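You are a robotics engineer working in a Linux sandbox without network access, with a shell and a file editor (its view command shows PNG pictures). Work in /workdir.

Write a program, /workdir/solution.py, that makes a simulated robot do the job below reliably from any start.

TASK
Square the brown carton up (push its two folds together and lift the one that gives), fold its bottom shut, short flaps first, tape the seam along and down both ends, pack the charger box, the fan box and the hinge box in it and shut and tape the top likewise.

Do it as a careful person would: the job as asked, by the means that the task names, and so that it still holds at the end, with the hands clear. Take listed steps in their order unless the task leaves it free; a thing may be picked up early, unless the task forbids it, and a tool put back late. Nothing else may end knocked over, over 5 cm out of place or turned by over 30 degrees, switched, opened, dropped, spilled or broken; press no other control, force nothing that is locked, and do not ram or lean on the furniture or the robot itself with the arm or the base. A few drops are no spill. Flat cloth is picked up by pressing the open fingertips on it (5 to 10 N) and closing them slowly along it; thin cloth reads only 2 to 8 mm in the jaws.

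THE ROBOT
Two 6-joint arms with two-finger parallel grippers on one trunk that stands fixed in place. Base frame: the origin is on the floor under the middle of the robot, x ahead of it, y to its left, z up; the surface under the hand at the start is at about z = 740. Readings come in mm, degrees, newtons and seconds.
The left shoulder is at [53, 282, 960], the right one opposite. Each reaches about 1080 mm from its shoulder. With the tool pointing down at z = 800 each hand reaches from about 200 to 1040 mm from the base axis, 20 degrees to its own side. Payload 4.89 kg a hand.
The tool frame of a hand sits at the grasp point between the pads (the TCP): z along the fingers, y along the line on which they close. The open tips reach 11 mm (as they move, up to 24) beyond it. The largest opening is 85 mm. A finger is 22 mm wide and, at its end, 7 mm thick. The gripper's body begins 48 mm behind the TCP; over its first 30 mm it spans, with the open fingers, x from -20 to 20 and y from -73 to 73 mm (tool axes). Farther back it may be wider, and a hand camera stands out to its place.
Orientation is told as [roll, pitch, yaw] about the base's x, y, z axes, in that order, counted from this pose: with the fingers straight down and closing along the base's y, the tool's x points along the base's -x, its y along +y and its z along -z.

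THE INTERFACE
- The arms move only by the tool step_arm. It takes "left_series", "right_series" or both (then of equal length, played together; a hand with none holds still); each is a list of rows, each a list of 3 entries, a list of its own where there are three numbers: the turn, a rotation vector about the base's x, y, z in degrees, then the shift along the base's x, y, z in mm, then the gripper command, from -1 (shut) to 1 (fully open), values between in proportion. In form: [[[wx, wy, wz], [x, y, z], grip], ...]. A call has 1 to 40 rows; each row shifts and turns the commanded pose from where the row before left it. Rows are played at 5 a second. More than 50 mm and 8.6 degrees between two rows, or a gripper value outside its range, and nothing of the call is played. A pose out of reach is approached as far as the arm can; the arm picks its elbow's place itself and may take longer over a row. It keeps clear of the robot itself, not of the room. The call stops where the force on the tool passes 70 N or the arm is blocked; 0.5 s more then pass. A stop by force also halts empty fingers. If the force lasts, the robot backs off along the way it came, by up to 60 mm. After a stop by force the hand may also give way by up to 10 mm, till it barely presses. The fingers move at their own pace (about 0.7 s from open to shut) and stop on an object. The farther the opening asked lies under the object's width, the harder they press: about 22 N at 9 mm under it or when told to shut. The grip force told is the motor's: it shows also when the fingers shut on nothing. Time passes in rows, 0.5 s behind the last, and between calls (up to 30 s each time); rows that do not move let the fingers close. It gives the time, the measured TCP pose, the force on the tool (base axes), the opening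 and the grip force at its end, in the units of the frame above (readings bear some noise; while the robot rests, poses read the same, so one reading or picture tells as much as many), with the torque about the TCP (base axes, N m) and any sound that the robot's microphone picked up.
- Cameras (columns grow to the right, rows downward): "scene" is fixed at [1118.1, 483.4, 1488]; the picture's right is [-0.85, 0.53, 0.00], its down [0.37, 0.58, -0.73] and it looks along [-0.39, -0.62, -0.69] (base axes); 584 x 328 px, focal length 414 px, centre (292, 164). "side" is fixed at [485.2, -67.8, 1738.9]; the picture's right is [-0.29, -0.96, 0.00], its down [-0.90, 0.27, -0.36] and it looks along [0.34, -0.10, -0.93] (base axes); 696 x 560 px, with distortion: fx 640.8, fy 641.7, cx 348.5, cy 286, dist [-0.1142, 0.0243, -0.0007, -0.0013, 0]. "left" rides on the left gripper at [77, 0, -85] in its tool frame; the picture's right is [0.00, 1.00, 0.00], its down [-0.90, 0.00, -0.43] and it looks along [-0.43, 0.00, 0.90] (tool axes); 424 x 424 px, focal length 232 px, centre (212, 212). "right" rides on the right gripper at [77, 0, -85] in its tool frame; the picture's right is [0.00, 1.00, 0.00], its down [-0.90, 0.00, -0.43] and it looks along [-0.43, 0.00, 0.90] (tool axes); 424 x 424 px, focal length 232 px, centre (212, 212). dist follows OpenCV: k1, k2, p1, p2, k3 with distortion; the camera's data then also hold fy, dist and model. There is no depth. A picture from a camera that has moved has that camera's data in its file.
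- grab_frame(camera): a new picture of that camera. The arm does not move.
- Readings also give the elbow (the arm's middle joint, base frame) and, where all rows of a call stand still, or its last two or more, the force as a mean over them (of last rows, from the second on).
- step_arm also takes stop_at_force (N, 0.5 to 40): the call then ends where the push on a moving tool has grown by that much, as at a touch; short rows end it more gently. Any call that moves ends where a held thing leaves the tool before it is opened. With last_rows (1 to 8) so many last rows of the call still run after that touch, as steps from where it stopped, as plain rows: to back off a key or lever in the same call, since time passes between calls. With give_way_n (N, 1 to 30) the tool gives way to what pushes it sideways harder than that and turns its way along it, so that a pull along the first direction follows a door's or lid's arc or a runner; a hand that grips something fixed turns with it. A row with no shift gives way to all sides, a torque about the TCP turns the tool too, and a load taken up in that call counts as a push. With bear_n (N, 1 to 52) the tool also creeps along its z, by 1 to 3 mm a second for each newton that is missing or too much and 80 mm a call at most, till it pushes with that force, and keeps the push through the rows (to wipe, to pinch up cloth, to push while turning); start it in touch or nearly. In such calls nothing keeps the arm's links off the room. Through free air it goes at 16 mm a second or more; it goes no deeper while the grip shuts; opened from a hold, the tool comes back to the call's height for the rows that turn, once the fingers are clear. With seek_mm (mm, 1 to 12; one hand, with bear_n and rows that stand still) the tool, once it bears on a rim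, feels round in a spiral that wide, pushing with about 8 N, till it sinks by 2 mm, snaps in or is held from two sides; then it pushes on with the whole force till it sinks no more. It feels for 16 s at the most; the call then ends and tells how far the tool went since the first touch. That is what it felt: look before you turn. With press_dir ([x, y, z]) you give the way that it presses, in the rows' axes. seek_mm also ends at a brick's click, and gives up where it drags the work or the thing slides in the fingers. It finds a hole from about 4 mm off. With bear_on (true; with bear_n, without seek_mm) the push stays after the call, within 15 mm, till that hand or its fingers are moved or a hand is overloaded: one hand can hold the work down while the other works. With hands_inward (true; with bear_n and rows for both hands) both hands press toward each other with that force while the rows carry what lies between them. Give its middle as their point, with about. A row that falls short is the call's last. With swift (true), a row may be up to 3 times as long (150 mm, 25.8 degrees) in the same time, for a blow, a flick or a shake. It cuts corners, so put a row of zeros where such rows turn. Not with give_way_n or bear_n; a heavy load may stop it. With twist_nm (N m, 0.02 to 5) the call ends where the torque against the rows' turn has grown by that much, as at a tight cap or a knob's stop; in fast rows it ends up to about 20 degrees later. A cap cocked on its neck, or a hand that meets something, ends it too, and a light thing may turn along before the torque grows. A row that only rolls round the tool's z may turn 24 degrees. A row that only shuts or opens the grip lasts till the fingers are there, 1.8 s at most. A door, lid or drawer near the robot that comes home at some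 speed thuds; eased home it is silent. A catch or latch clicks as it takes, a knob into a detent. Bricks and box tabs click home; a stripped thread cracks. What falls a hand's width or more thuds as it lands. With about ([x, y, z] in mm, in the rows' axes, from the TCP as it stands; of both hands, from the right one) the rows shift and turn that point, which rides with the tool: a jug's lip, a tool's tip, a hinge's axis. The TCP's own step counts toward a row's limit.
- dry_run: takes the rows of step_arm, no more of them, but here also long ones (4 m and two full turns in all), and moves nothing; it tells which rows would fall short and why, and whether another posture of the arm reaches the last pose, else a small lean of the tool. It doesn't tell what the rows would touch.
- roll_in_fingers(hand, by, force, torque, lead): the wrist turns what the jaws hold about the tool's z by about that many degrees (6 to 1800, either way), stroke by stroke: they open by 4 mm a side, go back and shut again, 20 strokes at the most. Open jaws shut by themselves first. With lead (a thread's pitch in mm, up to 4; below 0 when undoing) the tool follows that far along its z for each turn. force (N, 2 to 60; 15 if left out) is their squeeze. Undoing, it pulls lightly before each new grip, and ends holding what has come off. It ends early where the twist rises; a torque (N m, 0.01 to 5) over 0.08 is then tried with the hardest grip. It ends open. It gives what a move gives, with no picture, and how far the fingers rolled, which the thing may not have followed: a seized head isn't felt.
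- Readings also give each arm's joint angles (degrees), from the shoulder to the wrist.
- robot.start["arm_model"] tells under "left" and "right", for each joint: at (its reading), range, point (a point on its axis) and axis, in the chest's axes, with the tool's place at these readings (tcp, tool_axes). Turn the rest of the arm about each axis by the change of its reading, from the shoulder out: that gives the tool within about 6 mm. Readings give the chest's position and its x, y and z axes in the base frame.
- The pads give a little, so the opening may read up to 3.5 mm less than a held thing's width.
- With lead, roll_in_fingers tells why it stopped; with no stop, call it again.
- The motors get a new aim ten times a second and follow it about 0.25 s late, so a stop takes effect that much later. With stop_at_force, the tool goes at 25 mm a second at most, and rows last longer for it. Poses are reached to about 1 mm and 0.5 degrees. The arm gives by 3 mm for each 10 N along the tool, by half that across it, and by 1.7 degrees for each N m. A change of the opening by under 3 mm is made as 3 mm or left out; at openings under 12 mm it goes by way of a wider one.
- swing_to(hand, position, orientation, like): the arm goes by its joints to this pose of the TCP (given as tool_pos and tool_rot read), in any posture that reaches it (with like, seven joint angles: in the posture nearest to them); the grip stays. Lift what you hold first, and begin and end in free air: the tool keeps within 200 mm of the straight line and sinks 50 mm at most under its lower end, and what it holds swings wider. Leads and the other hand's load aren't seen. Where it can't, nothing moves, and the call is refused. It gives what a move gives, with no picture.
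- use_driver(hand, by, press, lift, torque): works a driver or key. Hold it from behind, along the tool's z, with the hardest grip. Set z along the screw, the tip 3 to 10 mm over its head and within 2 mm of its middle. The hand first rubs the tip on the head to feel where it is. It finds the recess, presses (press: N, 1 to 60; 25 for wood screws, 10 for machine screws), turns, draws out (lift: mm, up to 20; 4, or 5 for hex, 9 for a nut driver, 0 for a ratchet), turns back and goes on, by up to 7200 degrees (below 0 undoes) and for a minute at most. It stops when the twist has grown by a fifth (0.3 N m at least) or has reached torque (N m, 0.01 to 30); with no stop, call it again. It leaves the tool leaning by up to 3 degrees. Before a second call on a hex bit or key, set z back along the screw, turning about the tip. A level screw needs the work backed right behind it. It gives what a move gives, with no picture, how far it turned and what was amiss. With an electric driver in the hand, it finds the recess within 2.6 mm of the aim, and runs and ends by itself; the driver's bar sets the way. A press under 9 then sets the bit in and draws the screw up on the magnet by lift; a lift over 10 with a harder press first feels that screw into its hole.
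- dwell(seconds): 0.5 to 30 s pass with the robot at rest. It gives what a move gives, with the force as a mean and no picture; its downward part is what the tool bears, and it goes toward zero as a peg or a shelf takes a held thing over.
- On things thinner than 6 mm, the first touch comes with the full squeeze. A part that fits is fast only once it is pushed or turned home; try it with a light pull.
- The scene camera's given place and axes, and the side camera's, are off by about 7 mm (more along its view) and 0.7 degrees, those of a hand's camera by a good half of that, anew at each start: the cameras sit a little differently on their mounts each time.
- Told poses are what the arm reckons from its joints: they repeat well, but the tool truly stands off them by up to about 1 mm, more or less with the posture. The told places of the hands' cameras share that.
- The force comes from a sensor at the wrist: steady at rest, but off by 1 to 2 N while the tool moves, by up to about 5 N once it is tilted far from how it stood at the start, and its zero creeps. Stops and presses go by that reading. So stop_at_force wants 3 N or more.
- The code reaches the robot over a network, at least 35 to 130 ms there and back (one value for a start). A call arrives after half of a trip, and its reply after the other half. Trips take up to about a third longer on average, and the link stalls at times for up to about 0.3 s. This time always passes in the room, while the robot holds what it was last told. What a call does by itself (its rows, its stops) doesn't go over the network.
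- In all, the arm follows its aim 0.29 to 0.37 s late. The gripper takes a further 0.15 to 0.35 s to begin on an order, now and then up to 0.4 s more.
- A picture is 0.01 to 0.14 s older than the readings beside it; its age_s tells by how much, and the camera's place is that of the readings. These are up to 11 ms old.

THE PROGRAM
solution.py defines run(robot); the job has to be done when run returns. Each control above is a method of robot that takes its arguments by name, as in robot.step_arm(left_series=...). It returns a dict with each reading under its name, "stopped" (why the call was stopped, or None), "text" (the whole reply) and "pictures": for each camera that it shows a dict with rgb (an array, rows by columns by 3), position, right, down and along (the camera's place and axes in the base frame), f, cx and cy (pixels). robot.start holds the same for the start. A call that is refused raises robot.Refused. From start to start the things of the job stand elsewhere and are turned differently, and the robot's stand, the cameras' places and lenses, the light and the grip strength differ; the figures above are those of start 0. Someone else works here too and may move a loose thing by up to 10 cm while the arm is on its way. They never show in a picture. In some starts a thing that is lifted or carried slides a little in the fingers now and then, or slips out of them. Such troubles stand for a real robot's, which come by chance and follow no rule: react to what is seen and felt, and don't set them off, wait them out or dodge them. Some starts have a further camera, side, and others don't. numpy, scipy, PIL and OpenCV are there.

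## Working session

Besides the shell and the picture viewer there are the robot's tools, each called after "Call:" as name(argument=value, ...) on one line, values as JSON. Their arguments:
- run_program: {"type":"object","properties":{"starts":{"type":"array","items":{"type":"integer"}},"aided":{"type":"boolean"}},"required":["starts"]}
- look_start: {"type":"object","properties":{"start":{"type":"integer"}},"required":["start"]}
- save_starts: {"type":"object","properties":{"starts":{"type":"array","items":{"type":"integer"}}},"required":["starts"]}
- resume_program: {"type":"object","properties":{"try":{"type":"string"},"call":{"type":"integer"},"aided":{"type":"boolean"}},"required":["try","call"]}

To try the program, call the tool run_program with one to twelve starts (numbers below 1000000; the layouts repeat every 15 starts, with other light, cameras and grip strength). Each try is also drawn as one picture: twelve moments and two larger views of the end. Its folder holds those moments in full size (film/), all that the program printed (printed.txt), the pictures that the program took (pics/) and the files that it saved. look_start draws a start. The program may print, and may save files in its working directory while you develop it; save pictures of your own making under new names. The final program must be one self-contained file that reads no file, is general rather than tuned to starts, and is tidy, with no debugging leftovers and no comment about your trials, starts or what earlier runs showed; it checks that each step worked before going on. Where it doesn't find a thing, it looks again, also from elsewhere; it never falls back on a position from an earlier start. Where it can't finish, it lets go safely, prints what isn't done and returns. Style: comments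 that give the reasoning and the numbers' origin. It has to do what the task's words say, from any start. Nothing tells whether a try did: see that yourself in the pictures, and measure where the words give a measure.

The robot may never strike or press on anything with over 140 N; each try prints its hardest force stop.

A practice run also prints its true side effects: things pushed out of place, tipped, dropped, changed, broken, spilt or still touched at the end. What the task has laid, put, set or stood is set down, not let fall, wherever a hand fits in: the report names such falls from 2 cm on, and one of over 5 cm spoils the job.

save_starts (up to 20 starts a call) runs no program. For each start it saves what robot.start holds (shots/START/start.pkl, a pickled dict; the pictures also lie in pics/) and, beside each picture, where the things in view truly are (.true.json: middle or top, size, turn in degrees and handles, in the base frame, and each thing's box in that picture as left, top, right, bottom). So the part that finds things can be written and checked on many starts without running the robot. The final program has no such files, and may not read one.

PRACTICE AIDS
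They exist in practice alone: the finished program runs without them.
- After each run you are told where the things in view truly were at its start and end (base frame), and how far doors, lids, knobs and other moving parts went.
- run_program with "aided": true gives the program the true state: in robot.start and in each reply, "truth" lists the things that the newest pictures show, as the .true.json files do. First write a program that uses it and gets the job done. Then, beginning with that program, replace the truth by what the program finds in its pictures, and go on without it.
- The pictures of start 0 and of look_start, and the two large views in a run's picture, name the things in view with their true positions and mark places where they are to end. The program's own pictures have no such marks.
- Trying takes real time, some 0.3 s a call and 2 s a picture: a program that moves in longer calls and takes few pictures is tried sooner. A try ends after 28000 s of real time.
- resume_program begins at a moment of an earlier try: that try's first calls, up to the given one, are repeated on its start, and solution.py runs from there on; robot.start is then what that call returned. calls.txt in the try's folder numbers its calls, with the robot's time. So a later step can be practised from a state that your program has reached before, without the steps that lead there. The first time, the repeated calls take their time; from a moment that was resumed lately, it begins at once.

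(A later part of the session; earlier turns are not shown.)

```bash
cd /workdir; cat src/l_pack.py
```

```text
OVER_FLAPS = TABLE + RIM + ON_FLAPS + 48    # height of the TCP at which a held box clears the open flaps by 15 mm


class Packing(Taping):
    """Stacks the boxes in the middle of the carton: only there does the gripper, 143 mm wide, fit in."""

    jumble = None                   # where along the carton a box lies that has fallen in

    def grasp_for(self, box, size):
        """The right hand on a box, with its camera turned away from the carton; None if that is out of reach."""
        def room(grasp):
            around = grasp.at([(x, y, 0) for x, y in ((100, 18), (100, -18), (-60, 0), (20, 74), (20, -74), (-20, 74), (-20, -74))])
            return clearance(around, self.carton, (-HALF_LONG, -HALF_WIDE), (HALF_LONG, HALF_WIDE))

        grasps = [grasp for grasp in (on_box(box, size, side) for side in (1, -1))
                  if reaches('right', grasp, self.over(grasp)) and room(grasp) > 8]
        return min(grasps, key=lambda grasp: abs(joints_for('right', grasp)[5]), default=None)

    @staticmethod
    def over(pose, height=OVER_FLAPS):
        return Pose(vec(*pose.p[:2], height), pose.R)

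    def crossing(self, name, goal):
        """The other boxes that this one would run into on its straight way to the goal."""
        box, half = self.boxes[name], BOX_SIZE[name][:2] / 2
        return [other for other, pose in self.boxes.items() if other != name and
                min(clearance(outline_points(pose, -BOX_SIZE[other][:2] / 2, BOX_SIZE[other][:2] / 2), Pose(point, box.R), -half, half)
                    for point in np.linspace(box.p, goal.p, 20)[2:]) < 4]

    @contextlib.contextmanager
    def fingertip_on(self, point):
        """Sets a fingertip of the left hand on a box's top, tells whether it touches, and takes it away afterwards."""
        arms = self.arms
        fingers = [dragging(point - back * unit(point * (1, 1, 0) - (60, 420, 0))) for back in (0, 8, 16)]
        finger = next((pose for pose in fingers if reaches('left', pose, pose + 25 * Z)), fingers[-1])
        arms.gap['left'] = SHUT
        self.rise(*HANDS)
        arms.travel(left=finger + (150 * Z - 100 * finger.R[:, 2]), right=PARKED['right'])
        arms.move(left=finger + (45 * Z - 25 * finger.R[:, 2]), step=30)
        yield not arms.move(left=finger + 9 * Z, touch=8) and arms.move(left=finger - 7 * Z, step=2, touch=4)
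        arms.move(left=[arms.aim['left'] + 25 * Z, arms.aim['left'] + (45 * Z - 30 * finger.R[:, 2])])
        self.rise('left')

    def drag_near(self, name, inmost=False):
        """Draws a box along the row into the right hand's reach, under a fingertip of the left one."""
        arms, box, size = self.arms, self.boxes[name], BOX_SIZE[name]
        goals = [Pose.level(x, self.row + aside, box.yaw) for aside in (-15, 5, -35) for x in np.arange(820, self.edge + 65, -10)]
        goals = [goal for goal in goals if self.grasp_for(goal, size) and self.grasp_for(goal + (20 * X + 15 * Y), size)]
        if not goals:
            raise Trouble(f'there is no place to take the {name} from')
        goal = min(goals, key=lambda goal: 1000 * len(self.crossing(name, goal)) + goal.p[0] * (1 if inmost else -1))
        for other in [] if inmost else self.crossing(name, goal):
            return self.drag_near(other, inmost=True)
        with self.fingertip_on(box.at((0, 0, size[2]))) as touches:
            if touches:
                arms.shift(left=goal.p - box.p - Z, step=10, bear_n=5, press_dir=[0, 0, -1])
        self.find_box(name)

    def lay_flat(self, name):
        """A box that has fallen on a narrow face is tipped on to a broad one, under a fingertip near its upper edge."""
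        self.rise(*HANDS)
        view = self.look('left', self.overviews(20)[0], right=PARKED['right'])
        sizes = [BOX_SIZE[name][list(order)] for order in ((0, 1, 2), (0, 2, 1), (1, 2, 0))]
        box, agreement, size = max(((*search_bench(view, box_shape(name, size)), size) for size in sizes), key=lambda fit: fit[1])
        if size is sizes[0] or agreement < SURE[BOX_COLOUR[name]]:
            return
        points = np.vstack([*self.other_boxes(name), outline_points(self.carton, (-HALF_LONG, -HALF_WIDE), (HALF_LONG, HALF_WIDE)),
                            np.linspace((self.edge, -300, TABLE), (self.edge, 200, TABLE), 50)])
        box = max((box, Pose(box.p, box.R @ turn(Z, 180))), key=lambda box: clearance(points, box, (-size[0] / 2, 20), (size[0] / 2, 20 + size[2])))
        edge, lever = box.at((0, size[1] / 2, 0)), box.R @ vec(0, -size[1] / 3, size[2])
        with self.fingertip_on(edge + lever) as touches:
            if touches:             # from 33 degrees on, each of the boxes falls by itself
                self.arms.move(left=[self.arms.aim['left'] + (turn(box.R[:, 0], -angle) @ lever - lever - Z) for angle in range(0, 49, 8)], step=4)

    def other_boxes(self, name):
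        """Points round each of the other boxes on the bench."""
        return [outline_points(pose, -BOX_SIZE[other][:2] / 2, BOX_SIZE[other][:2] / 2) for other, pose in self.boxes.items() if other != name]

    def opening_for(self, name, grasp):
        """As wide as the other boxes leave room for, up to 13 mm a side; None under 5 mm."""
        for gap in BOX_SIZE[name][1] + vec(26, 18, 10):
            if all(clearance(points, grasp, (-11, -gap / 2 - 9), (11, gap / 2 + 9)) > 2 for points in self.other_boxes(name)):
                return gap
        return None

    def take_box(self, name):
        """Ends with the box in the right hand, above the height of the flaps."""
        arms, size = self.arms, BOX_SIZE[name]
        for _ in range(2 * TRIES):
            expected = self.boxes[name]
            grasp = self.grasp_for(expected, size)
            if grasp is None or self.opening_for(name, grasp) is None:
                self.drag_near(name)
                continue
            arms.gap['right'] = self.opening_for(name, grasp)
            self.rise(*HANDS)
            view = self.look('right', self.over(grasp), left=PARKED['left'] + 100 * Y)
            self.boxes[name], agreement = fit_on_bench(view, box_shape(name, size), expected)
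            if agreement < SURE[BOX_COLOUR[name]]:
                self.arms.travel(right=PARKED['right'])
                self.find_box(name)
                continue
            if np.linalg.norm(self.boxes[name].p - expected.p) > 15 or abs(wrap(self.boxes[name].yaw - expected.yaw)) > 15:
                continue
            grasp = min((on_box(self.boxes[name], size, side) for side in (1, -1)), key=lambda pose: -pose.R[:, 0] @ grasp.R[:, 0])
            arms.move(right=[self.over(grasp), grasp + (size[2] + 15) * Z])
            if not arms.move(right=grasp, step=5, touch=8):
                arms.grip(size[1] - 6)
                if abs(arms.opening('right') - size[1]) < 4.5:
                    arms.holding, self.put_down = True, lambda: self.set_box_down(grasp, size)
                    arms.move(right=[grasp + 30 * Z, self.over(grasp)], step=20)
                    return
                arms.grip(size[1] + 10)
            arms.move(right=self.over(grasp))
        raise Trouble(f'the {name} cannot be taken')

    def set_box_down(self, place, size, leeway=0.0):
        """Lets go of the held box if it touches down at `place` or up to `leeway` higher; tells whether it did."""
        arms = self.arms
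        arms.travel(right=self.over(place), step=35)
        down = not arms.move(right=place + (leeway + 14) * Z, step=5, touch=9) and arms.move(right=place - 8 * Z, step=2, touch=4)
        if down:
            arms.grip(size[1] + 10)
        arms.move(right=self.over(arms.aim['right']), step=12)
        return down

    def put_in(self, name):
        """Sets the held box on the stack, in the carton as it is seen just then.

        After one has fallen in, it goes on that one or else to an end, at any height that lets the top shut.
        """
        size = BOX_SIZE[name]
        held = on_box(Pose(np.zeros(3), np.eye(3)), size).inverse().at(cuboid(size * (-0.58, -0.58, 0), size * (0.58, 0.58, 1.1)))
        if self.jumble is None:
            spots, level, leeway = [0] * TRIES, FLOOR + sum(BOX_SIZE[other][2] for other in BOX_SIZE if other not in self.boxes), 0
        else:
            spots, level, leeway = [np.clip(self.jumble, -47, 47), -47, 47], FLOOR, CEILING - FLOOR - size[2] - 10

        def place(along, side):     # 8 mm off the spot, since the camera stands 98 mm out
            return on_box(self.carton + self.carton.R @ vec(along - 8 * side, 0, level), size, side)

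        for along in spots:
            sides = [side for side in (1, -1) if side * along < 12 and reaches('right', place(along, side))]
            if not sides:
                continue
            side = min(sides, key=lambda side: abs(joints_for('right', place(along, side))[5]))
            view = self.look('right', self.over(place(0, side), 1120) - 35 * side * self.carton.R[:, 0])
            carton, _, agreement = self.carton_in(view.without(view.tool.at(held)), PACKING)
            moved, self.carton = np.linalg.norm(carton.p - self.carton.p), carton
            if agreement > SURE['brown'] and moved < 20 and self.set_box_down(place(along, side), size, leeway):
                return
        raise Trouble(f'the {name} does not go in')

    def seen_in_carton(self, name):
        """Where along the carton the box lies, or None if not even its smallest face shows there.

        In the carton's shade, white is told as what is not brown.
        """
        self.see_carton(PACKING)
        view, colour = self.last_view, BOX_COLOUR[name]
        likeness = -view.likenesses('brown')[0] if colour == 'white' else view.likenesses(colour)[0]
        cells = np.array([(x, y, CEILING / 2) for x in range(-100, 101, 4) for y in range(-64, 65, 4)])
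        cells = cells[view.sample(likeness, view.pixels(self.carton.at(cells))).ravel() > 0.5]
        return cells[:, 0].mean() if 4 * 4 * len(cells) > 0.7 * BOX_SIZE[name][1:].prod() else None

    def pack(self, name):
        fallen = self.seen_in_carton(name) if self.attempt else None
        if fallen is None:
            if self.attempt:
                self.lay_flat(name)
            self.find_box(name)
            self.take_box(name)
            self.put_in(name)
            if self.seen_in_carton(name) is None:
                raise Trouble(f'the {name} is not to be seen in the carton')
        elif self.jumble is None:
            self.jumble = fallen
        del self.boxes[name]

    def bring_back_to_work(self):
        if self.attempt:
            self.see_carton(PACKING)
        self.bring_to_work(8)
```

Call:
run_program(starts=[0], aided=true)

```text
start 0: the program ran to its end; ended at 478 s after 215 calls; force stops 0; side effects: none; picture: runs/054_start0/film.png
truly, at the start (base frame, mm): brown carton middle [795.0, -165.0, 742.0], turned -90.0 degrees; charger box middle [682.0, 46.0, 758.0], turned 109.0 degrees; brown carton inside top [750.0, -165.0, 818.0], turned -90.0 degrees; fan box middle [1026.0, 4.0, 752.0], turned 82.0 degrees; hinge box middle [956.0, 53.0, 753.0], turned -87.0 degrees; brown carton back bottom flap middle [706.0, -315.0, 751.0], turned to 0.0 degrees (shut 90.0, open 0.0); brown carton back wall middle [795.0, -315.0, 751.0], turned to 178.0 degrees (shut 90.0, open 0.0); brown carton front bottom flap middle [706.0, -165.0, 742.0], turned to 0.0 degrees (shut 90.0, open 0.0); green plug middle [836.0, 160.0, 746.0], turned 1.0 degrees; brown carton left bottom flap middle [710.0, -130.0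, 748.0], turned to 0.0 degrees (shut 90.0, open 0.0); white plug middle [866.0, 184.0, 746.0], turned 1.0 degrees; brown carton back top flap middle [884.0, -315.0, 751.0], turned to 0.0 degrees (shut 90.0, open 0.0); brown carton left wall middle [795.0, -130.0, 748.0], turned to 2.0 degrees (shut 90.0, open 0.0); red plug middle [894.0, 152.0, 747.0], turned 179.0 degrees; yellow plug middle [926.0, 184.0, 746.0], turned 1.0 degrees; brown carton front top flap middle [884.0, -165.0, 742.0], turned to 0.0 degrees (shut 90.0, open 0.0)
truly, at the end (base frame, mm): brown carton middle [798.0, -163.0, 746.0], turned -91.0 degrees; charger box middle [676.0, -380.0, 766.0], turned -92.0 degrees; brown carton inside top [753.0, -165.0, 822.0], turned -91.0 degrees; fan box middle [749.0, -382.0, 761.0], turned -90.0 degrees; hinge box middle [822.0, -380.0, 762.0], turned 90.0 degrees; brown carton back wall middle [795.0, -313.0, 749.0], turned to 178.0 degrees (shut 90.0, open 0.0); brown carton back top flap middle [883.0, -315.0, 749.0], turned to 0.0 degrees (shut 90.0, open 0.0); brown carton back bottom flap middle [706.0, -311.0, 749.0], turned to 0.4 degrees (shut 90.0, open 0.0); red tape gun middle [809.0, -573.0, 769.0], turned 5.0 degrees; brown carton front top flap middle [887.0, -165.0, 746.0], turned to 0.0 degrees (shut 90.0, open 0.0); brown carton front bottom flap middle [709.0, -161.0, 746.0], turned to 0.0 degrees (shut 90.0, open 0.0); brown carton left wall middle [799.0, -128.0, 753.0], turned to 2.0 degrees (shut 90.0, open 0.0); brown carton left top flap middle [884.0, -130.0, 753.0], turned to -0.0 degrees (shut 90.0, open 0.0); carton leaflet middle [1119.0, -270.0, 873.0], turned -90.0 degrees; brown carton left bottom flap middle [714.0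, -126.0, 753.0], turned to 0.3 degrees (shut 90.0, open 0.0); green plug middle [836.0, 160.0, 746.0], turned 1.0 degrees
truly, parts that move: brown carton back bottom flap turns from 90 (shut) to 0 (open) degrees: 0 at the start, 0 to 0.5 on the way, 0.4 at the end; brown carton back wall turns from 90 (shut) to 0 (open) degrees: 178 at the start, 178 to 178 on the way, 178 at the end; brown carton front bottom flap turns from 90 (shut) to 0 (open) degrees: 0 at the start, -0.1 to 0.1 on the way, 0 at the end; brown carton left bottom flap turns from 90 (shut) to 0 (open) degrees: 0 at the start, 0 to 0.5 on the way, 0.3 at the end; brown carton back top flap turns from 90 (shut) to 0 (open) degrees: 0 at the start, 0 to 0 on the way, 0 at the end; brown carton left wall turns from 90 (shut) to 0 (open) degrees: 2 at the start, 2 to 2 on the way, 2 at the end; brown carton front top flap turns from 90 (shut) to 0 (open) degrees: 0 at the start, 0 to 0 on the way, 0 at the end; brown carton left top flap turns from 90 (shut) to 0 (open) degrees: 0 at the start, 0 to 0 on the way, -0 at the end
dropped charger box ([719.0, -148.0, 800.0], 101.0, 90)
laid charger box ([759.0, -146.0, 769.0], 1.0, 2)
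dropped fan box ([721.0, -113.0, 767.0], 1.0, 0)
laid fan box ([721.0, -113.0, 767.0], 1.0, 0)
dropped hinge box ([722.0, -117.0, 768.0], -179.0, 0)
laid hinge box ([722.0, -117.0, 768.0], -179.0, 0)
```

```bash
cd /workdir; cat src/a_base.py src/b_kin.py src/c_arms.py
```

```text
"""Square up the flat carton, close and tape its bottom, pack the three boxes, close and tape its top.

Units are mm, degrees and newtons, in the robot's base frame.  Things are found with the two hand
cameras by fitting their outlines; heights and the last millimetres come from the wrist's force.
"""
import contextlib
import copy
import functools
import itertools
import re
from typing import NamedTuple

import cv2
import numpy as np
from scipy.optimize import minimize
from scipy.spatial.transform import Rotation

X, Y, Z = np.eye(3)
HANDS = ('left', 'right')
TABLE = 740.0                       # height of the bench, from the task


class Trouble(Exception):
    """A step has not worked."""


# ---------------------------------------------------------------- geometry

def vec(*values):
    return np.array(values, float)


def unit(v):
    return v / np.linalg.norm(v)


def cos_sin(degrees):
    return np.cos(np.radians(degrees)), np.sin(np.radians(degrees))


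def heading(yaw):
    """The level direction at this yaw."""
    return vec(*cos_sin(yaw), 0)


def yaw_of(direction):
    return np.degrees(np.arctan2(direction[1], direction[0]))


def wrap(degrees, period=360):
    return (degrees + period / 2) % period - period / 2


def turn(axis, degrees):
    return Rotation.from_rotvec(unit(axis) * np.radians(degrees)).as_matrix()


def turn_between(R0, R1):
    """The rotation vector, in degrees, that takes R0 to R1."""
    return np.degrees(Rotation.from_matrix(R1 @ R0.T).as_rotvec())


def tilted(direction, toward, degrees):
    """A direction leant by so many degrees toward another one, square to it."""
    c, s = cos_sin(degrees)
    return direction * c + toward * s


def tool_axes(fingers, camera_side):
    """Tool axes with z along `fingers` and x, where the camera stands out, toward `camera_side`."""
    z = unit(fingers)
    x = unit(camera_side - z * (camera_side @ z))
    return np.column_stack([x, np.cross(z, x), z])


def cuboid(low, high):
    return np.array([(x, y, z) for x in (low[0], high[0]) for y in (low[1], high[1]) for z in (low[2], high[2])], float)


class Pose(NamedTuple):
    """A place and three axes (the columns of R)."""
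    p: np.ndarray
    R: np.ndarray

    @staticmethod
    def level(x, y, yaw, z=TABLE):
        return Pose(vec(x, y, z), turn(Z, yaw))

    @staticmethod
    def placing(local, point, R):
        """The pose with axes R whose own point `local` lies at `point`."""
        return Pose(point - R @ local, R)

    def __add__(self, shift):
        return Pose(self.p + shift, self.R)

    def __sub__(self, shift):
        return Pose(self.p - shift, self.R)

    def __matmul__(self, inner):
        return Pose(self.at(inner.p), self.R @ inner.R)

    def at(self, local):
        return self.p + np.asarray(local, float) @ self.R.T

    def local(self, point):
        return (point - self.p) @ self.R

    def inverse(self):
        return Pose(-self.p @ self.R, self.R.T)

    @property
    def yaw(self):
        return yaw_of(self.R[:, 0])


def best_near(score, start, steps):
    """The arguments near `start` at which `score` is highest; `steps` gives their scales."""
    best, steps = np.array(start, float), np.array(steps, float)
    for scale in (1.0, 0.3):                # the second round gets out of a collapsed simplex
        simplex = np.vstack([np.zeros(len(best)), np.eye(len(best)) * scale])
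        found = minimize(lambda k: -score(best + k * steps), simplex[0], method='Nelder-Mead',
                         options=dict(initial_simplex=simplex, xatol=0.02, fatol=np.inf, maxfev=400))
        best = best + found.x * steps
    return best


# ---------------------------------------------------------------- the arms' reach

# Lengths and joint ranges are those of robot.start["arm_model"], for the right arm; the left one is its mirror image.
SHOULDER = vec(60, -420, 960)
UPPER_ARM, FOREARM, WRIST_ASIDE, WRIST_LINK, HAND_LENGTH = 425.0, 392.0, 134.0, 100.0, 242.0
JOINT_LOW, JOINT_HIGH = vec(-170, -95, 2, -66, -170, -175), vec(170, 112, 164, 273, 170, 175)


def as_right(hand, pose):
    mirror = np.diag([1.0, 1.0 if hand == 'right' else -1.0, 1.0])
    return Pose(mirror @ pose.p, mirror @ pose.R @ mirror)


def tool_turn(hand, joints):
    """The tool's axes at these joint angles."""
    swing, lift, elbow, bend, tilt, roll = joints
    ahead, aside = heading(swing), heading(swing + 90)
    link = tilted(Z, ahead, lift + elbow - bend + 90)
    z = tilted(aside, np.cross(aside, link), tilt)
    return as_right(hand, Pose(np.zeros(3), tool_axes(z, tilted(-link, np.cross(link, z), roll)))).R


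def joints_for(hand, pose):
    """The joint angles for a tool pose, with the elbow up as at the start, or None where it is out of reach."""
    p, R = as_right(hand, pose)
    z = R[:, 2]
    wrist = p - HAND_LENGTH * z - SHOULDER
    radius = np.hypot(*wrist[:2])
    if radius <= WRIST_ASIDE:
        return None
    swing = yaw_of(wrist) - np.degrees(np.arcsin(WRIST_ASIDE / radius))
    ahead, aside = heading(swing), heading(swing + 90)
    link = unit(np.cross(z, aside))
    out, up = (wrist - WRIST_LINK * link) @ ahead, (wrist - WRIST_LINK * link)[2]
    cosine = (out ** 2 + up ** 2 - UPPER_ARM ** 2 - FOREARM ** 2) / (2 * UPPER_ARM * FOREARM)
    if abs(cosine) > 1:
        return None
    elbow = np.degrees(np.arccos(cosine))
    lift = yaw_of((up, out)) - yaw_of(vec(UPPER_ARM, 0) + FOREARM * vec(*cos_sin(elbow)))
    bend = wrap(lift + elbow + 90 - yaw_of((link[2], link @ ahead)) - 104) + 104
    joints = vec(swing, lift, elbow, bend, yaw_of((z @ aside, z @ np.cross(aside, link))),
                 yaw_of((-R[:, 0] @ link, R[:, 0] @ np.cross(link, z))))
    return joints if np.all((joints >= JOINT_LOW) & (joints <= JOINT_HIGH)) else None


def reaches(hand, *poses):
    """Whether the arm gets to all these poses with its elbow still bent and some roll to spare."""
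    found = [joints_for(hand, pose) for pose in poses]
    return all(joints is not None and joints[2] > 14 and abs(joints[5]) < 170 for joints in found)


def forearm_end(pose):
    """Where the right forearm ends: it is the part of that arm that stands out farthest to the right."""
    swing, lift, elbow = joints_for('right', pose)[:3]
    return SHOULDER + UPPER_ARM * tilted(Z, heading(swing), lift) + FOREARM * tilted(Z, heading(swing), lift + elbow)


# ---------------------------------------------------------------- moving

OPEN, SHUT = 85.0, 0.0


def tip_length(gap):
    """How far the fingertips stand beyond the TCP: they swing forward as they close."""
    return float(np.interp(gap, (0, 20, 40, 60, 75, 85), (23.8, 23.6, 22.3, 19.0, 15.0, 11.0)))


class Arms:
    """Turns wanted poses into the rows of step_arm, which count from the pose last commanded."""

    def __init__(self, robot):
        self.robot, self.reading = robot, robot.start
        self.gap = dict.fromkeys(HANDS, OPEN)
        self.aim = {hand: self.pose(hand) for hand in HANDS}
        self.holding = False        # whether the right hand has something in its fingers
        self.heard = ''

    def pose(self, hand):
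        axes = Rotation.from_euler('xyz', self.reading[hand + '_tool_rot'], degrees=True).as_matrix()
        return Pose(vec(*self.reading[hand + '_tool_pos']), axes @ np.diag([-1.0, 1.0, -1.0]))

    def force(self, hand):
        return vec(*self.reading[hand + '_ft_force'])

    def opening(self, hand):
        return self.reading[hand + '_finger_gap']

    def note(self, reading):
        self.reading = reading
        self.heard += ''.join(line for line in reading['text'].splitlines() if line.startswith('heard'))

    def settle(self, *free_hands):
        """Lets the arms come to rest, and counts the next moves of hands that touch nothing from where they are."""
        self.note(self.robot.dwell(seconds=0.5))
        for hand in free_hands:
            self.aim[hand] = self.pose(hand)

    def course(self, paths, step, swing):
        """One pose a row for each hand, on straight legs that the hands pass together."""
        course = {hand: [self.aim[hand]] for hand in paths}
        for poses in zip(*paths.values()):
            legs = {hand: (course[hand][-1], turn_between(course[hand][-1].R, pose.R), pose.p) for hand, pose in zip(paths, poses)}
            count = max(int(np.ceil(max(np.linalg.norm(spin) / swing, np.linalg.norm(end - start.p) / step, 0.01)))
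                        for start, spin, end in legs.values())
            for hand, (start, spin, end) in legs.items():
                course[hand] += [Pose(start.p + (end - start.p) * share, Rotation.from_rotvec(np.radians(spin * share)).as_matrix() @ start.R)
                                 for share in np.arange(1, count + 1) / count]
        return course

    def move(self, step=48.0, swing=8.4, still=0, touch=None, left=None, right=None, **options):
        """Moves the hands together through their poses (one, or a list each), `step` mm and `swing` degrees a row.

        With `touch` the move ends where the force grows by so much; the result tells whether it did.
        """
        course = self.course({hand: [path] if isinstance(path, Pose) else list(path)
                              for hand, path in zip(HANDS, (left, right)) if path is not None}, step, swing)
        rows = {}
        for hand, poses in course.items():
            grip = float(np.clip(self.gap[hand] / OPEN * 2 - 1, -1, 1))
            rows[hand] = [[turn_between(a.R, b.R).tolist(), (b.p - a.p).tolist(), grip] for a, b in zip(poses, poses[1:])]
            rows[hand] += [[[0, 0, 0], [0, 0, 0], grip]] * still
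        stops = {'stop_at_force': touch} if touch else {}
        for first in range(0, max(map(len, rows.values())), 40):
            self.note(self.robot.step_arm(**{hand + '_series': rows[hand][first:first + 40] for hand in rows}, **stops, **options))
            stopped, text = self.reading['stopped'], self.reading['text']
            if not stopped and 'bear_n' not in options and any(float(mm) > 12 for mm in re.findall(r'short by ([\d.]+) mm', text)):
                stopped = 'a pose is out of reach'
            if not stopped:
                continue
            self.aim = {hand: self.pose(hand) for hand in HANDS}     # a stop relaxes both hands
            if touch and 'as was asked' in stopped:
                return True
            if 'left the tool' not in stopped:
                raise Trouble(stopped)
            if self.holding and 'right hand' in stopped:
                self.holding = False
                raise Trouble('the thing has slipped out of the fingers')
            # Fingers that card has pressed apart count as holding it; after such a stop the move goes on.
            row = first + int(re.search(r'row (\d+)', stopped)[1])
            return self.move(step, swing, still, touch, **{hand: poses[min(row, len(poses) - 1):] for hand, poses in course.items()}, **options)
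        for hand, poses in course.items():
            strayed = 'bear_n' in options or f'{hand} hand out of reach' in self.reading['text']
            self.aim[hand] = self.pose(hand) if strayed else poses[-1]
        return False

    def approach(self, touch=12, **paths):
        """A move through what should be free air close to things: it ends at a touch."""
        if self.move(touch=touch, **paths):
            raise Trouble('something is in the way')

    def shift(self, left=None, right=None, **options):
        """Moves the hands straight by these vectors."""
        return self.move(**{hand: self.aim[hand] + by for hand, by in zip(HANDS, (left, right)) if by is not None}, **options)

    def travel(self, left=None, right=None, **options):
        """Takes the hands straight to far poses, turning them the way round that the joints allow."""
        goals = {hand: goal for hand, goal in zip(HANDS, (left, right)) if goal is not None}
        ends = {}
        for hand, goal in goals.items():
            ends[hand] = np.delete(self.reading[hand + '_joint angles'], 2), joints_for(hand, goal)
            if ends[hand][1] is None:
                raise Trouble(f'a pose is out of the {hand} hand\'s reach')
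        count = int(max(max(np.abs(end - start).max() / 7, np.linalg.norm(goals[hand].p - self.aim[hand].p) / 45)
                        for hand, (start, end) in ends.items())) + 1
        return self.move(**{hand: [Pose(p, tool_turn(hand, joints)) for p, joints in
                                   zip(np.linspace(self.aim[hand].p, goals[hand].p, count + 1)[1:],
                                       np.linspace(start, end, count + 1)[1:])]
                            for hand, (start, end) in ends.items()}, **options)

    def grip(self, gap):
        """Sets the right hand's opening and waits for the fingers."""
        self.gap['right'], self.holding = gap, False
        self.shift(right=np.zeros(3), still=3)
        self.holding = gap < self.opening('right') - 4
```

```bash
cd /workdir; cat src/d_view.py src/e_things.py
```

```text
# ---------------------------------------------------------------- pictures

CAMERA_AT = vec(77, 0, -85)         # in the tool frame, from the task
CAMERA_AXES = tool_axes(vec(-0.43, 0, 0.9027), X)

# Colours as (log red/green, log blue/green) against the grey of the bench, and the spread of hue allowed.
COLOURS = {'brown': ((0.25, -0.32), 20), 'red': ((0.90, -0.08), 22),
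           'yellow': ((0.15, -1.10), 13), 'blue': ((-0.50, 0.46), 22)}


def watching(target, distance, slant, yaw=0.0):
    """The tool pose from which the camera sees `target` from `distance`, `slant` degrees off the vertical.

    The camera aims 17 degrees past it, since the fingers fill the lower part of the picture.
    """
    ahead = heading(yaw)
    axes = tool_axes(tilted(-Z, ahead, slant + 17), -ahead) @ CAMERA_AXES.T
    return Pose.placing(CAMERA_AT, target - distance * tilted(-Z, ahead, slant), axes)


def tool_of(picture):
    """The pose of the tool that carries the camera."""
    axes = np.column_stack([-vec(*picture['down']), picture['right'], picture['along']]) @ CAMERA_AXES.T
    return Pose.placing(CAMERA_AT, vec(*picture['position']), axes)


class View:
    """A hand camera's picture, with the camera's true place and its colour cast taken out."""
    FINE = 3                                # outlines are drawn at a third of a pixel

    def __init__(self, picture, shift=np.zeros(3), cast=None):
        self.axes = np.column_stack([picture[k] for k in ('right', 'down', 'along')]).astype(float)
        self.tool = tool_of(picture)
        self.eye = self.tool.at(CAMERA_AT + shift)
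        self.focal, self.centre = picture['f'], vec(picture['cx'], picture['cy']) - 0.5
        log = np.log(cv2.GaussianBlur(picture['rgb'].astype(np.float32), (0, 0), 0.6) + 4)
        chroma = log[..., [0, 2]] - log[..., [1]]
        self.bright = log[..., 1]
        plain = (self.bright > np.log(60)) & (np.linalg.norm(chroma - (0 if cast is None else cast), axis=2) < 0.25)
        self.cast = np.median(chroma[plain], axis=0) if cast is None else cast
        self.chroma = chroma - self.cast
        self.grey = np.median(self.bright[plain]) if plain.mean() > 0.05 else np.median(self.bright)
        # The grippers are black: wide patches under 45 % of the bench's brightness hide what is behind.
        dark = (log.max(axis=2) < self.grey - 0.8) & (np.linalg.norm(self.chroma, axis=2) < 0.22)
        self.hidden = cv2.dilate(cv2.morphologyEx(dark.astype(np.uint8), cv2.MORPH_OPEN, np.ones((7, 7))),
                                 np.ones((5, 5))) > 0

    def pixels(self, points, shift=0):
        local = (points - self.eye - shift) @ self.axes
        return self.centre + self.focal * local[..., :2] / np.maximum(local[..., 2:], 1)

    def without(self, part):
        """This view, leaving out of account what a convex part, given by its corners, covers."""
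        view, mask = copy.copy(self), self.hidden.astype(np.uint8)
        cv2.fillConvexPoly(mask, cv2.convexHull(np.round(self.pixels(part)).astype(np.int32)), 1)
        view.hidden = mask > 0
        return view

    def sample(self, image, pixels, outside=0.0):
        u, v = np.moveaxis(np.atleast_3d(pixels.astype(np.float32).T).T, -1, 0)
        return cv2.remap(image, u, v, cv2.INTER_LINEAR, borderValue=float(outside))

    def likenesses(self, colour):
        """Maps that are +1 where the picture has this colour, -1 where not, and 0 where nothing is seen.

        White card is 15 to 50 % brighter than the bench, as the light falls, so it gets a map for each of
        several levels.  A closing takes the print off the small boxes.
        """
        def unprinted(image):
            return cv2.morphologyEx(image, cv2.MORPH_CLOSE, np.ones((11, 11)))

        if colour == 'white':
            over = np.where(np.linalg.norm(self.chroma, axis=2) < 0.15, self.bright - self.grey, -0.3)
            maps = [(unprinted(over.astype(np.float32)) - level) / 0.05 for level in np.arange(0, 0.5, 0.08)]
        else:
            chroma, spread = COLOURS[colour]
            share = self.chroma @ np.float32(chroma) / np.dot(chroma, chroma)
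            hue = np.degrees(np.arctan2(self.chroma[..., 1], self.chroma[..., 0]))
            share[np.abs(wrap(hue - yaw_of(chroma))) > spread] = 0
            maps = [4 * (unprinted(share) if colour in ('yellow', 'blue') else share) - 2]
        return [np.where(self.hidden, 0, likeness.clip(-1, 1)).astype(np.float32) for likeness in maps]

    def from_above(self, image, low, high, z, step, outside=0.0):
        """The image as a map of the level z: rows run along x and columns along y from `low`."""
        x, y = np.meshgrid(np.arange(low[0], high[0], step), np.arange(low[1], high[1], step), indexing='ij')
        return self.sample(image, self.pixels(np.dstack([x, y, np.full_like(x, z, float)])), outside)

    def outline(self, parts, corner, shape):
        """The silhouette of convex parts, each given by its corners, in a window of fine pixels."""
        mask = np.zeros(shape, np.uint8)
        for part in parts:
            fine = (self.pixels(part) - corner + 0.5) * self.FINE - 0.5
            cv2.fillConvexPoly(mask, cv2.convexHull(np.round(fine.clip(-2e4, 2e4) * 16).astype(np.int32)), 1, shift=4)
        return mask

    def fit(self, likeness, model, start, steps, in_sight=0.3):
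        """Moves model(arguments), a list of convex parts, till it covers the colour best.

        Gives the arguments and how well they agree with the picture: the colour's mean likeness inside
        the silhouette less that in a rim round it, halved, so 1 at best.  It is less where under the share
        `in_sight` of the silhouette is seen.
        """
        def covered(arguments):
            mask = self.outline(model(arguments), low, window.shape)
            return cv2.mean(window, mask)[0] * cv2.countNonZero(mask)

        best, size = np.array(start, float), likeness.shape[::-1]
        for _ in range(4):                  # a round sees only 40 pixels beyond the outline it starts from
            before = self.pixels(np.vstack(model(best)))
            low = np.clip(before.min(axis=0) - 40, 0, size).astype(int)
            high = np.clip(before.max(axis=0) + 40, 0, size).astype(int)
            if np.any(high - low < 8):
                return best, 0.0
            window = cv2.resize(likeness[low[1]:high[1], low[0]:high[0]], None, fx=self.FINE, fy=self.FINE)
            best = best_near(covered, best, steps)
            if np.abs(self.pixels(np.vstack(model(best))) - before).max() < 20:
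                break
        inside = self.outline(model(best), low, window.shape)
        rim = cv2.dilate(inside, np.ones((9 * self.FINE,) * 2)) - cv2.dilate(inside, np.ones((3 * self.FINE,) * 2))
        seen = (window != 0).astype(np.uint8)
        agreement = (cv2.mean(window, inside & seen)[0] - cv2.mean(window, rim & seen)[0]) / 2
        return best, agreement * min(1, cv2.mean(seen, inside)[0] / in_sight)


def camera_shift(pictures):
    """How far a camera truly sits from its told place, in tool axes, from pictures of its own open pads.

    A pad's dark face is 21 by 37 mm, lies 42.6 off the middle and ends 11 beyond the TCP; its grey back is
    5 thick.  At 11 cm a pixel is half a millimetre, so these edges give the place to about a millimetre.
    """
    view = View(pictures[0])
    tool = view.tool
    points, to_light = [], []
    for side in (vec(1, 1, 1), vec(1, -1, 1)):
        for start, end, lighter in (((10.5, 43.6, 11), (10.5, 48.6, 11), Z), ((8, 42.6, 11), (-8, 42.6, 11), Z - Y),
                                    ((-10.5, 42.6, 6), (-10.5, 42.6, -22), -Y), ((10.5, 44.3, 8), (10.5, 44.3, -22), Y),
                                    ((10.5, 44.6, -26.3), (10.5, 48.6, -26.3), Z)):
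            a, b, beside = view.pixels(tool.at(np.array([start, end, start + lighter]) * side))
            normal = unit(vec(b[1] - a[1], a[0] - b[0]))
            points += list(tool.at(np.linspace(start, end, 12) * side))
            to_light += [normal * np.sign(normal @ (beside - a))] * 12
    points, to_light = np.array(points), np.array(to_light)
    bright = np.mean([View(picture).bright for picture in pictures], axis=0)    # the pads stay, the room blurs

    def contrast(shift, *reaches):
        pixels = view.pixels(points, tool.R @ shift)
        return sum(np.tanh(2 * (view.sample(bright, pixels + k * to_light) - view.sample(bright, pixels - k * to_light))).mean()
                   for k in reaches)

    grid = [CAMERA_AXES @ vec(x, y, z) for x in range(-12, 13, 2) for y in range(-12, 13, 2) for z in range(-27, 28, 3)]
    shift = best_near(lambda s: contrast(s, 1, 2.5), max(grid, key=lambda s: contrast(s, 3)), (1, 1, 2))
    return best_near(lambda s: contrast(s, 0.8), shift, (0.3, 0.3, 0.5)) - vec(0.6, 0, 0.6)   # blur widens the pads


# ---------------------------------------------------------------- the things

class Shape(NamedTuple):
    """What is seen of a thing: convex parts of one colour, in its own frame, which stands on the bench."""
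    colour: str
    parts: list
    top: float                      # the height of its main outline
    period: int = 360               # it looks the same after this turn


SURE = {'brown': 0.8, 'red': 0.68, 'white': 0.8, 'blue': 0.6, 'yellow': 0.6}     # least agreement of a true find


def disc(x, y, z, radius):
    return np.array([vec(x, y, z) + radius * heading(angle) for angle in range(0, 360, 15)])


# The carton, as measured.  Its frame has x along the long walls and y across them.
BOARD = 3.3
LONG, WIDE = 220.0, 150.0           # inside
HALF_LONG, HALF_WIDE = LONG / 2 + BOARD, WIDE / 2 + BOARD
SHORT_HINGE, LONG_HINGE = 47.0, 51.0        # from the walls' middle to the creases of the flaps
FLAP = 76.0
RIM = LONG_HINGE + BOARD / 2        # from the walls' middle to a shut face
ON_FLAPS = LONG_HINGE + FLAP        # height of the middle when it stands on its open flaps
FLOOR = 2 * BOARD + 0.7             # from the bench to the top of the bottom's short flaps
CEILING = RIM + SHORT_HINGE - BOARD / 2     # and to the underside of the top's

# Flat, it is two layers, each a long and a short wall with their flaps; the origin is the left fold.
FLAT = Shape('brown', [cuboid((0, -ON_FLAPS, 0), (LONG, ON_FLAPS, 3.3)),
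                       cuboid((LONG, -123, 3), (LONG + WIDE, 123, 6)),
                       cuboid((0, -123, 4), (WIDE, 123, 8)),
                       cuboid((WIDE, -ON_FLAPS, 9), (LONG + WIDE, ON_FLAPS, 12.6))], 8)

# The boxes, in the order of packing: the biggest lies lowest.  Only the top of the white one is
# brighter than the bench.
BOX_SIZE = {'charger box': vec(100, 55, 36), 'fan box': vec(80, 56, 24), 'hinge box': vec(85, 42, 26)}
BOX_COLOUR = {'charger box': 'white', 'fan box': 'blue', 'hinge box': 'yellow'}


def box_shape(name, size):
    foot = size[2] if BOX_COLOUR[name] == 'white' else 0
    return Shape(BOX_COLOUR[name], [cuboid((-size[0] / 2, -size[1] / 2, foot), size * (0.5, 0.5, 1))], size[2], 180)


# The tape gun lies on its side.  Its frame has the origin in the middle of the handle, x toward the
# roller and z along the roller's axle.  The handle and the hub of the roll are red.
GUN_MIDDLE = 29.0                   # height of the handle's middle over the bench
ROLLER, ROLLER_RADIUS = vec(235.4, -33.7, 0), 11.0
HANDLE = np.vstack([cuboid((-56, -11, -11), (64, 11, 11)), cuboid((-53, -5, -18), (61, 5, 18))])
HUB = disc(129.2, 27.5, 24.5, 36.4)
GUN = Shape('red', [HANDLE + GUN_MIDDLE * Z, HUB + GUN_MIDDLE * Z], 48)


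def fit_on_bench(view, shape, guess, likenesses=None):
    """The level pose near `guess` at which the shape is seen, and how well it agrees (1 at best)."""
    size = np.ptp(np.vstack(shape.parts), axis=0).max()

    def model(k):
        pose = Pose.level(*k, guess.p[2])
        return [pose.at(part) for part in shape.parts]

    fits = [view.fit(likeness, model, (*guess.p[:2], guess.yaw), (6, 6, 700 / size), 0.7)
            for likeness in likenesses or view.likenesses(shape.colour)]
    found, agreement = max(fits, key=lambda fit: fit[1])
    return Pose.level(*found, guess.p[2]), agreement


def search_bench(view, shape, low=(540, -800), high=(1120, 300), yaws=None):
    """Looks for a low thing anywhere between two corners, by laying its plan over a map of its colour."""
    step = 4.0
    plan = np.vstack(shape.parts)[:, :2]
    middle = vec(*(plan.min(axis=0) + plan.max(axis=0)) / 2, 0)
    reach = int(np.linalg.norm(plan - middle[:2], axis=1).max() / step) + 5
    likenesses = view.likenesses(shape.colour)
    charts = [view.from_above(likeness, low, high, TABLE + shape.top, step) for likeness in likenesses]
    found = []
    for yaw in range(0, shape.period, 10) if yaws is None else yaws:
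        inside = np.zeros((2 * reach + 1,) * 2, np.uint8)
        for part in shape.parts:
            cells = ((part - middle) @ turn(Z, yaw).T)[:, 1::-1] / step + reach
            cv2.fillConvexPoly(inside, cv2.convexHull(np.round(cells * 16).astype(np.int32)), 1, shift=4)
        rim = cv2.dilate(inside, np.ones((7, 7))) - inside
        for likeness, chart in zip(likenesses, charts):
            score = cv2.filter2D(chart, -1, inside / inside.sum() - rim / rim.sum(), borderType=cv2.BORDER_CONSTANT)
            place = low + step * vec(*np.unravel_index(score.argmax(), score.shape))
            found.append((score.max(), Pose.placing(middle, vec(*place, TABLE), turn(Z, yaw)), likeness))
    found.sort(key=lambda item: -item[0])
    return max((fit_on_bench(view, shape, pose, [likeness]) for _, pose, likeness in found[:5]), key=lambda fit: fit[1])


def overturned_gun(view):
    """The gun's level pose if it lies on its wrong side, else None.

    Its plate then covers the handle from x = 53 on, and the hub but for a piece 50 mm to the right of it.
    """
    handle, agreement = search_bench(view, Shape('red', [np.minimum(HANDLE, 53) + GUN_MIDDLE * Z], 47, 180))
    for gun in (handle, Pose(handle.p, handle.R @ turn(Z, 180))):
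        piece = view.pixels(gun.at([(129 + along, -50, 53) for along in (-12, -6, 0, 6, 12)]))
        if agreement > SURE['red'] and view.sample(view.likenesses('red')[0], piece).mean() > 0.3:
            return gun
    return None


def step_along_x(view, low, high):
    """The x, between two corners, at which the bench's level turns lighter across the whole strip."""
    plain = np.where(view.hidden | (np.linalg.norm(view.chroma, axis=2) > 0.15), np.nan, view.bright)
    chart = view.from_above(plain.astype(np.float32), low, high, TABLE, 2.0, np.nan)
    rise = np.nan_to_num(chart[4:] - chart[:-4]).clip(-0.2, 0.2).mean(axis=1)
    return low[0] + 2.0 * (rise.argmax() + 2)


class Stance(NamedTuple):
    """How the opened carton rests: standing or lying, and which of its two ends (lower or nearer first) are shut."""
    standing: bool
    shut: tuple
    ajar: bool = False              # the long flaps of the shut top have sprung half way back

    def reach(self, end):
        return RIM if self.shut[end] else ON_FLAPS

    @property
    def depth(self):
        """From the middle of the walls down to the bench."""
        return self.reach(0) if self.standing else HALF_WIDE

    @property
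    def height(self):
        """From the middle of the walls up to the top."""
        return self.reach(1) if self.standing else HALF_WIDE

    def with_top(self, shut, ajar=False):
        return Stance(True, (self.shut[0], shut), ajar)

    def tipped(self):
        """After a quarter turn that takes its upper side away from the robot."""
        return Stance(not self.standing, self.shut if self.standing else self.shut[::-1])

    def parts(self, skew=0.0):
        """Four walls with their open flaps and the shut ends, with the end walls `skew` degrees out of square."""
        def span(short):
            return [RIM if shut else ON_FLAPS - 4 * short for shut in self.shut]

        parts = [cuboid((-HALF_LONG, side * WIDE / 2, -span(0)[0]), (HALF_LONG, side * HALF_WIDE, span(0)[1])) for side in (-1, 1)]
        parts += [cuboid((side * LONG / 2, -HALF_WIDE, -span(1)[0]), (side * HALF_LONG, HALF_WIDE, span(1)[1])) for side in (-1, 1)]
        parts += [cuboid((-HALF_LONG, -HALF_WIDE, z), (HALF_LONG, HALF_WIDE, z)) for z, shut in zip((-RIM, RIM), self.shut) if shut]
        parts += [np.array([vec(x, side * HALF_WIDE, RIM) + tilted(Z, -side * Y, 50) * radius for x in (-HALF_LONG, HALF_LONG) for radius in (0, FLAP)])
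                  for side in (-1, 1) if self.ajar]
        c, s = cos_sin(skew)
        axes = (np.eye(3) if self.standing else turn(X, -90)) @ np.column_stack([X, vec(-s, c, 0), Z])
        return [part @ axes.T + self.depth * (1 if self.standing else c) * Z for part in parts]


TUBE = Stance(False, (False, False))        # as it lies when it has just been opened
PACKING = Stance(True, (True, False))


def fit_carton(view, stance, guess, skew=0.0):
    """The carton's level pose, its skew and the agreement.  Only a tube with both ends open can be skew."""
    count = 3 if any(stance.shut) else 4

    def model(k):
        pose = Pose.level(*k[:3])
        return [pose.at(part) for part in stance.parts(*k[3:])]

    found, agreement = view.fit(view.likenesses('brown')[0], model, (*guess.p[:2], guess.yaw, skew)[:count], (8, 8, 4, 4)[:count])
    return Pose.level(*found[:3]), sum(found[3:]), agreement


def outline_points(pose, low, high):
    """Points at most a centimetre apart round a rectangle on the bench."""
    corners = [vec(low[0], low[1], 0), vec(high[0], low[1], 0), vec(high[0], high[1], 0), vec(low[0], high[1], 0)]
    return pose.at(np.vstack([np.linspace(a, b, int(np.linalg.norm(b - a) / 10) + 2) for a, b in zip(corners, np.roll(corners, 1, 0))]))


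def clearance(points, pose, low, high):
    """How far the nearest point lies outside a rectangle on the bench; below 0 it lies that far inside."""
    local = pose.local(points)[:, :2]
    beyond = np.maximum(low - local, local - high)
    return (np.linalg.norm(beyond.clip(0), axis=1) + beyond.max(axis=1).clip(None, 0)).min()
```

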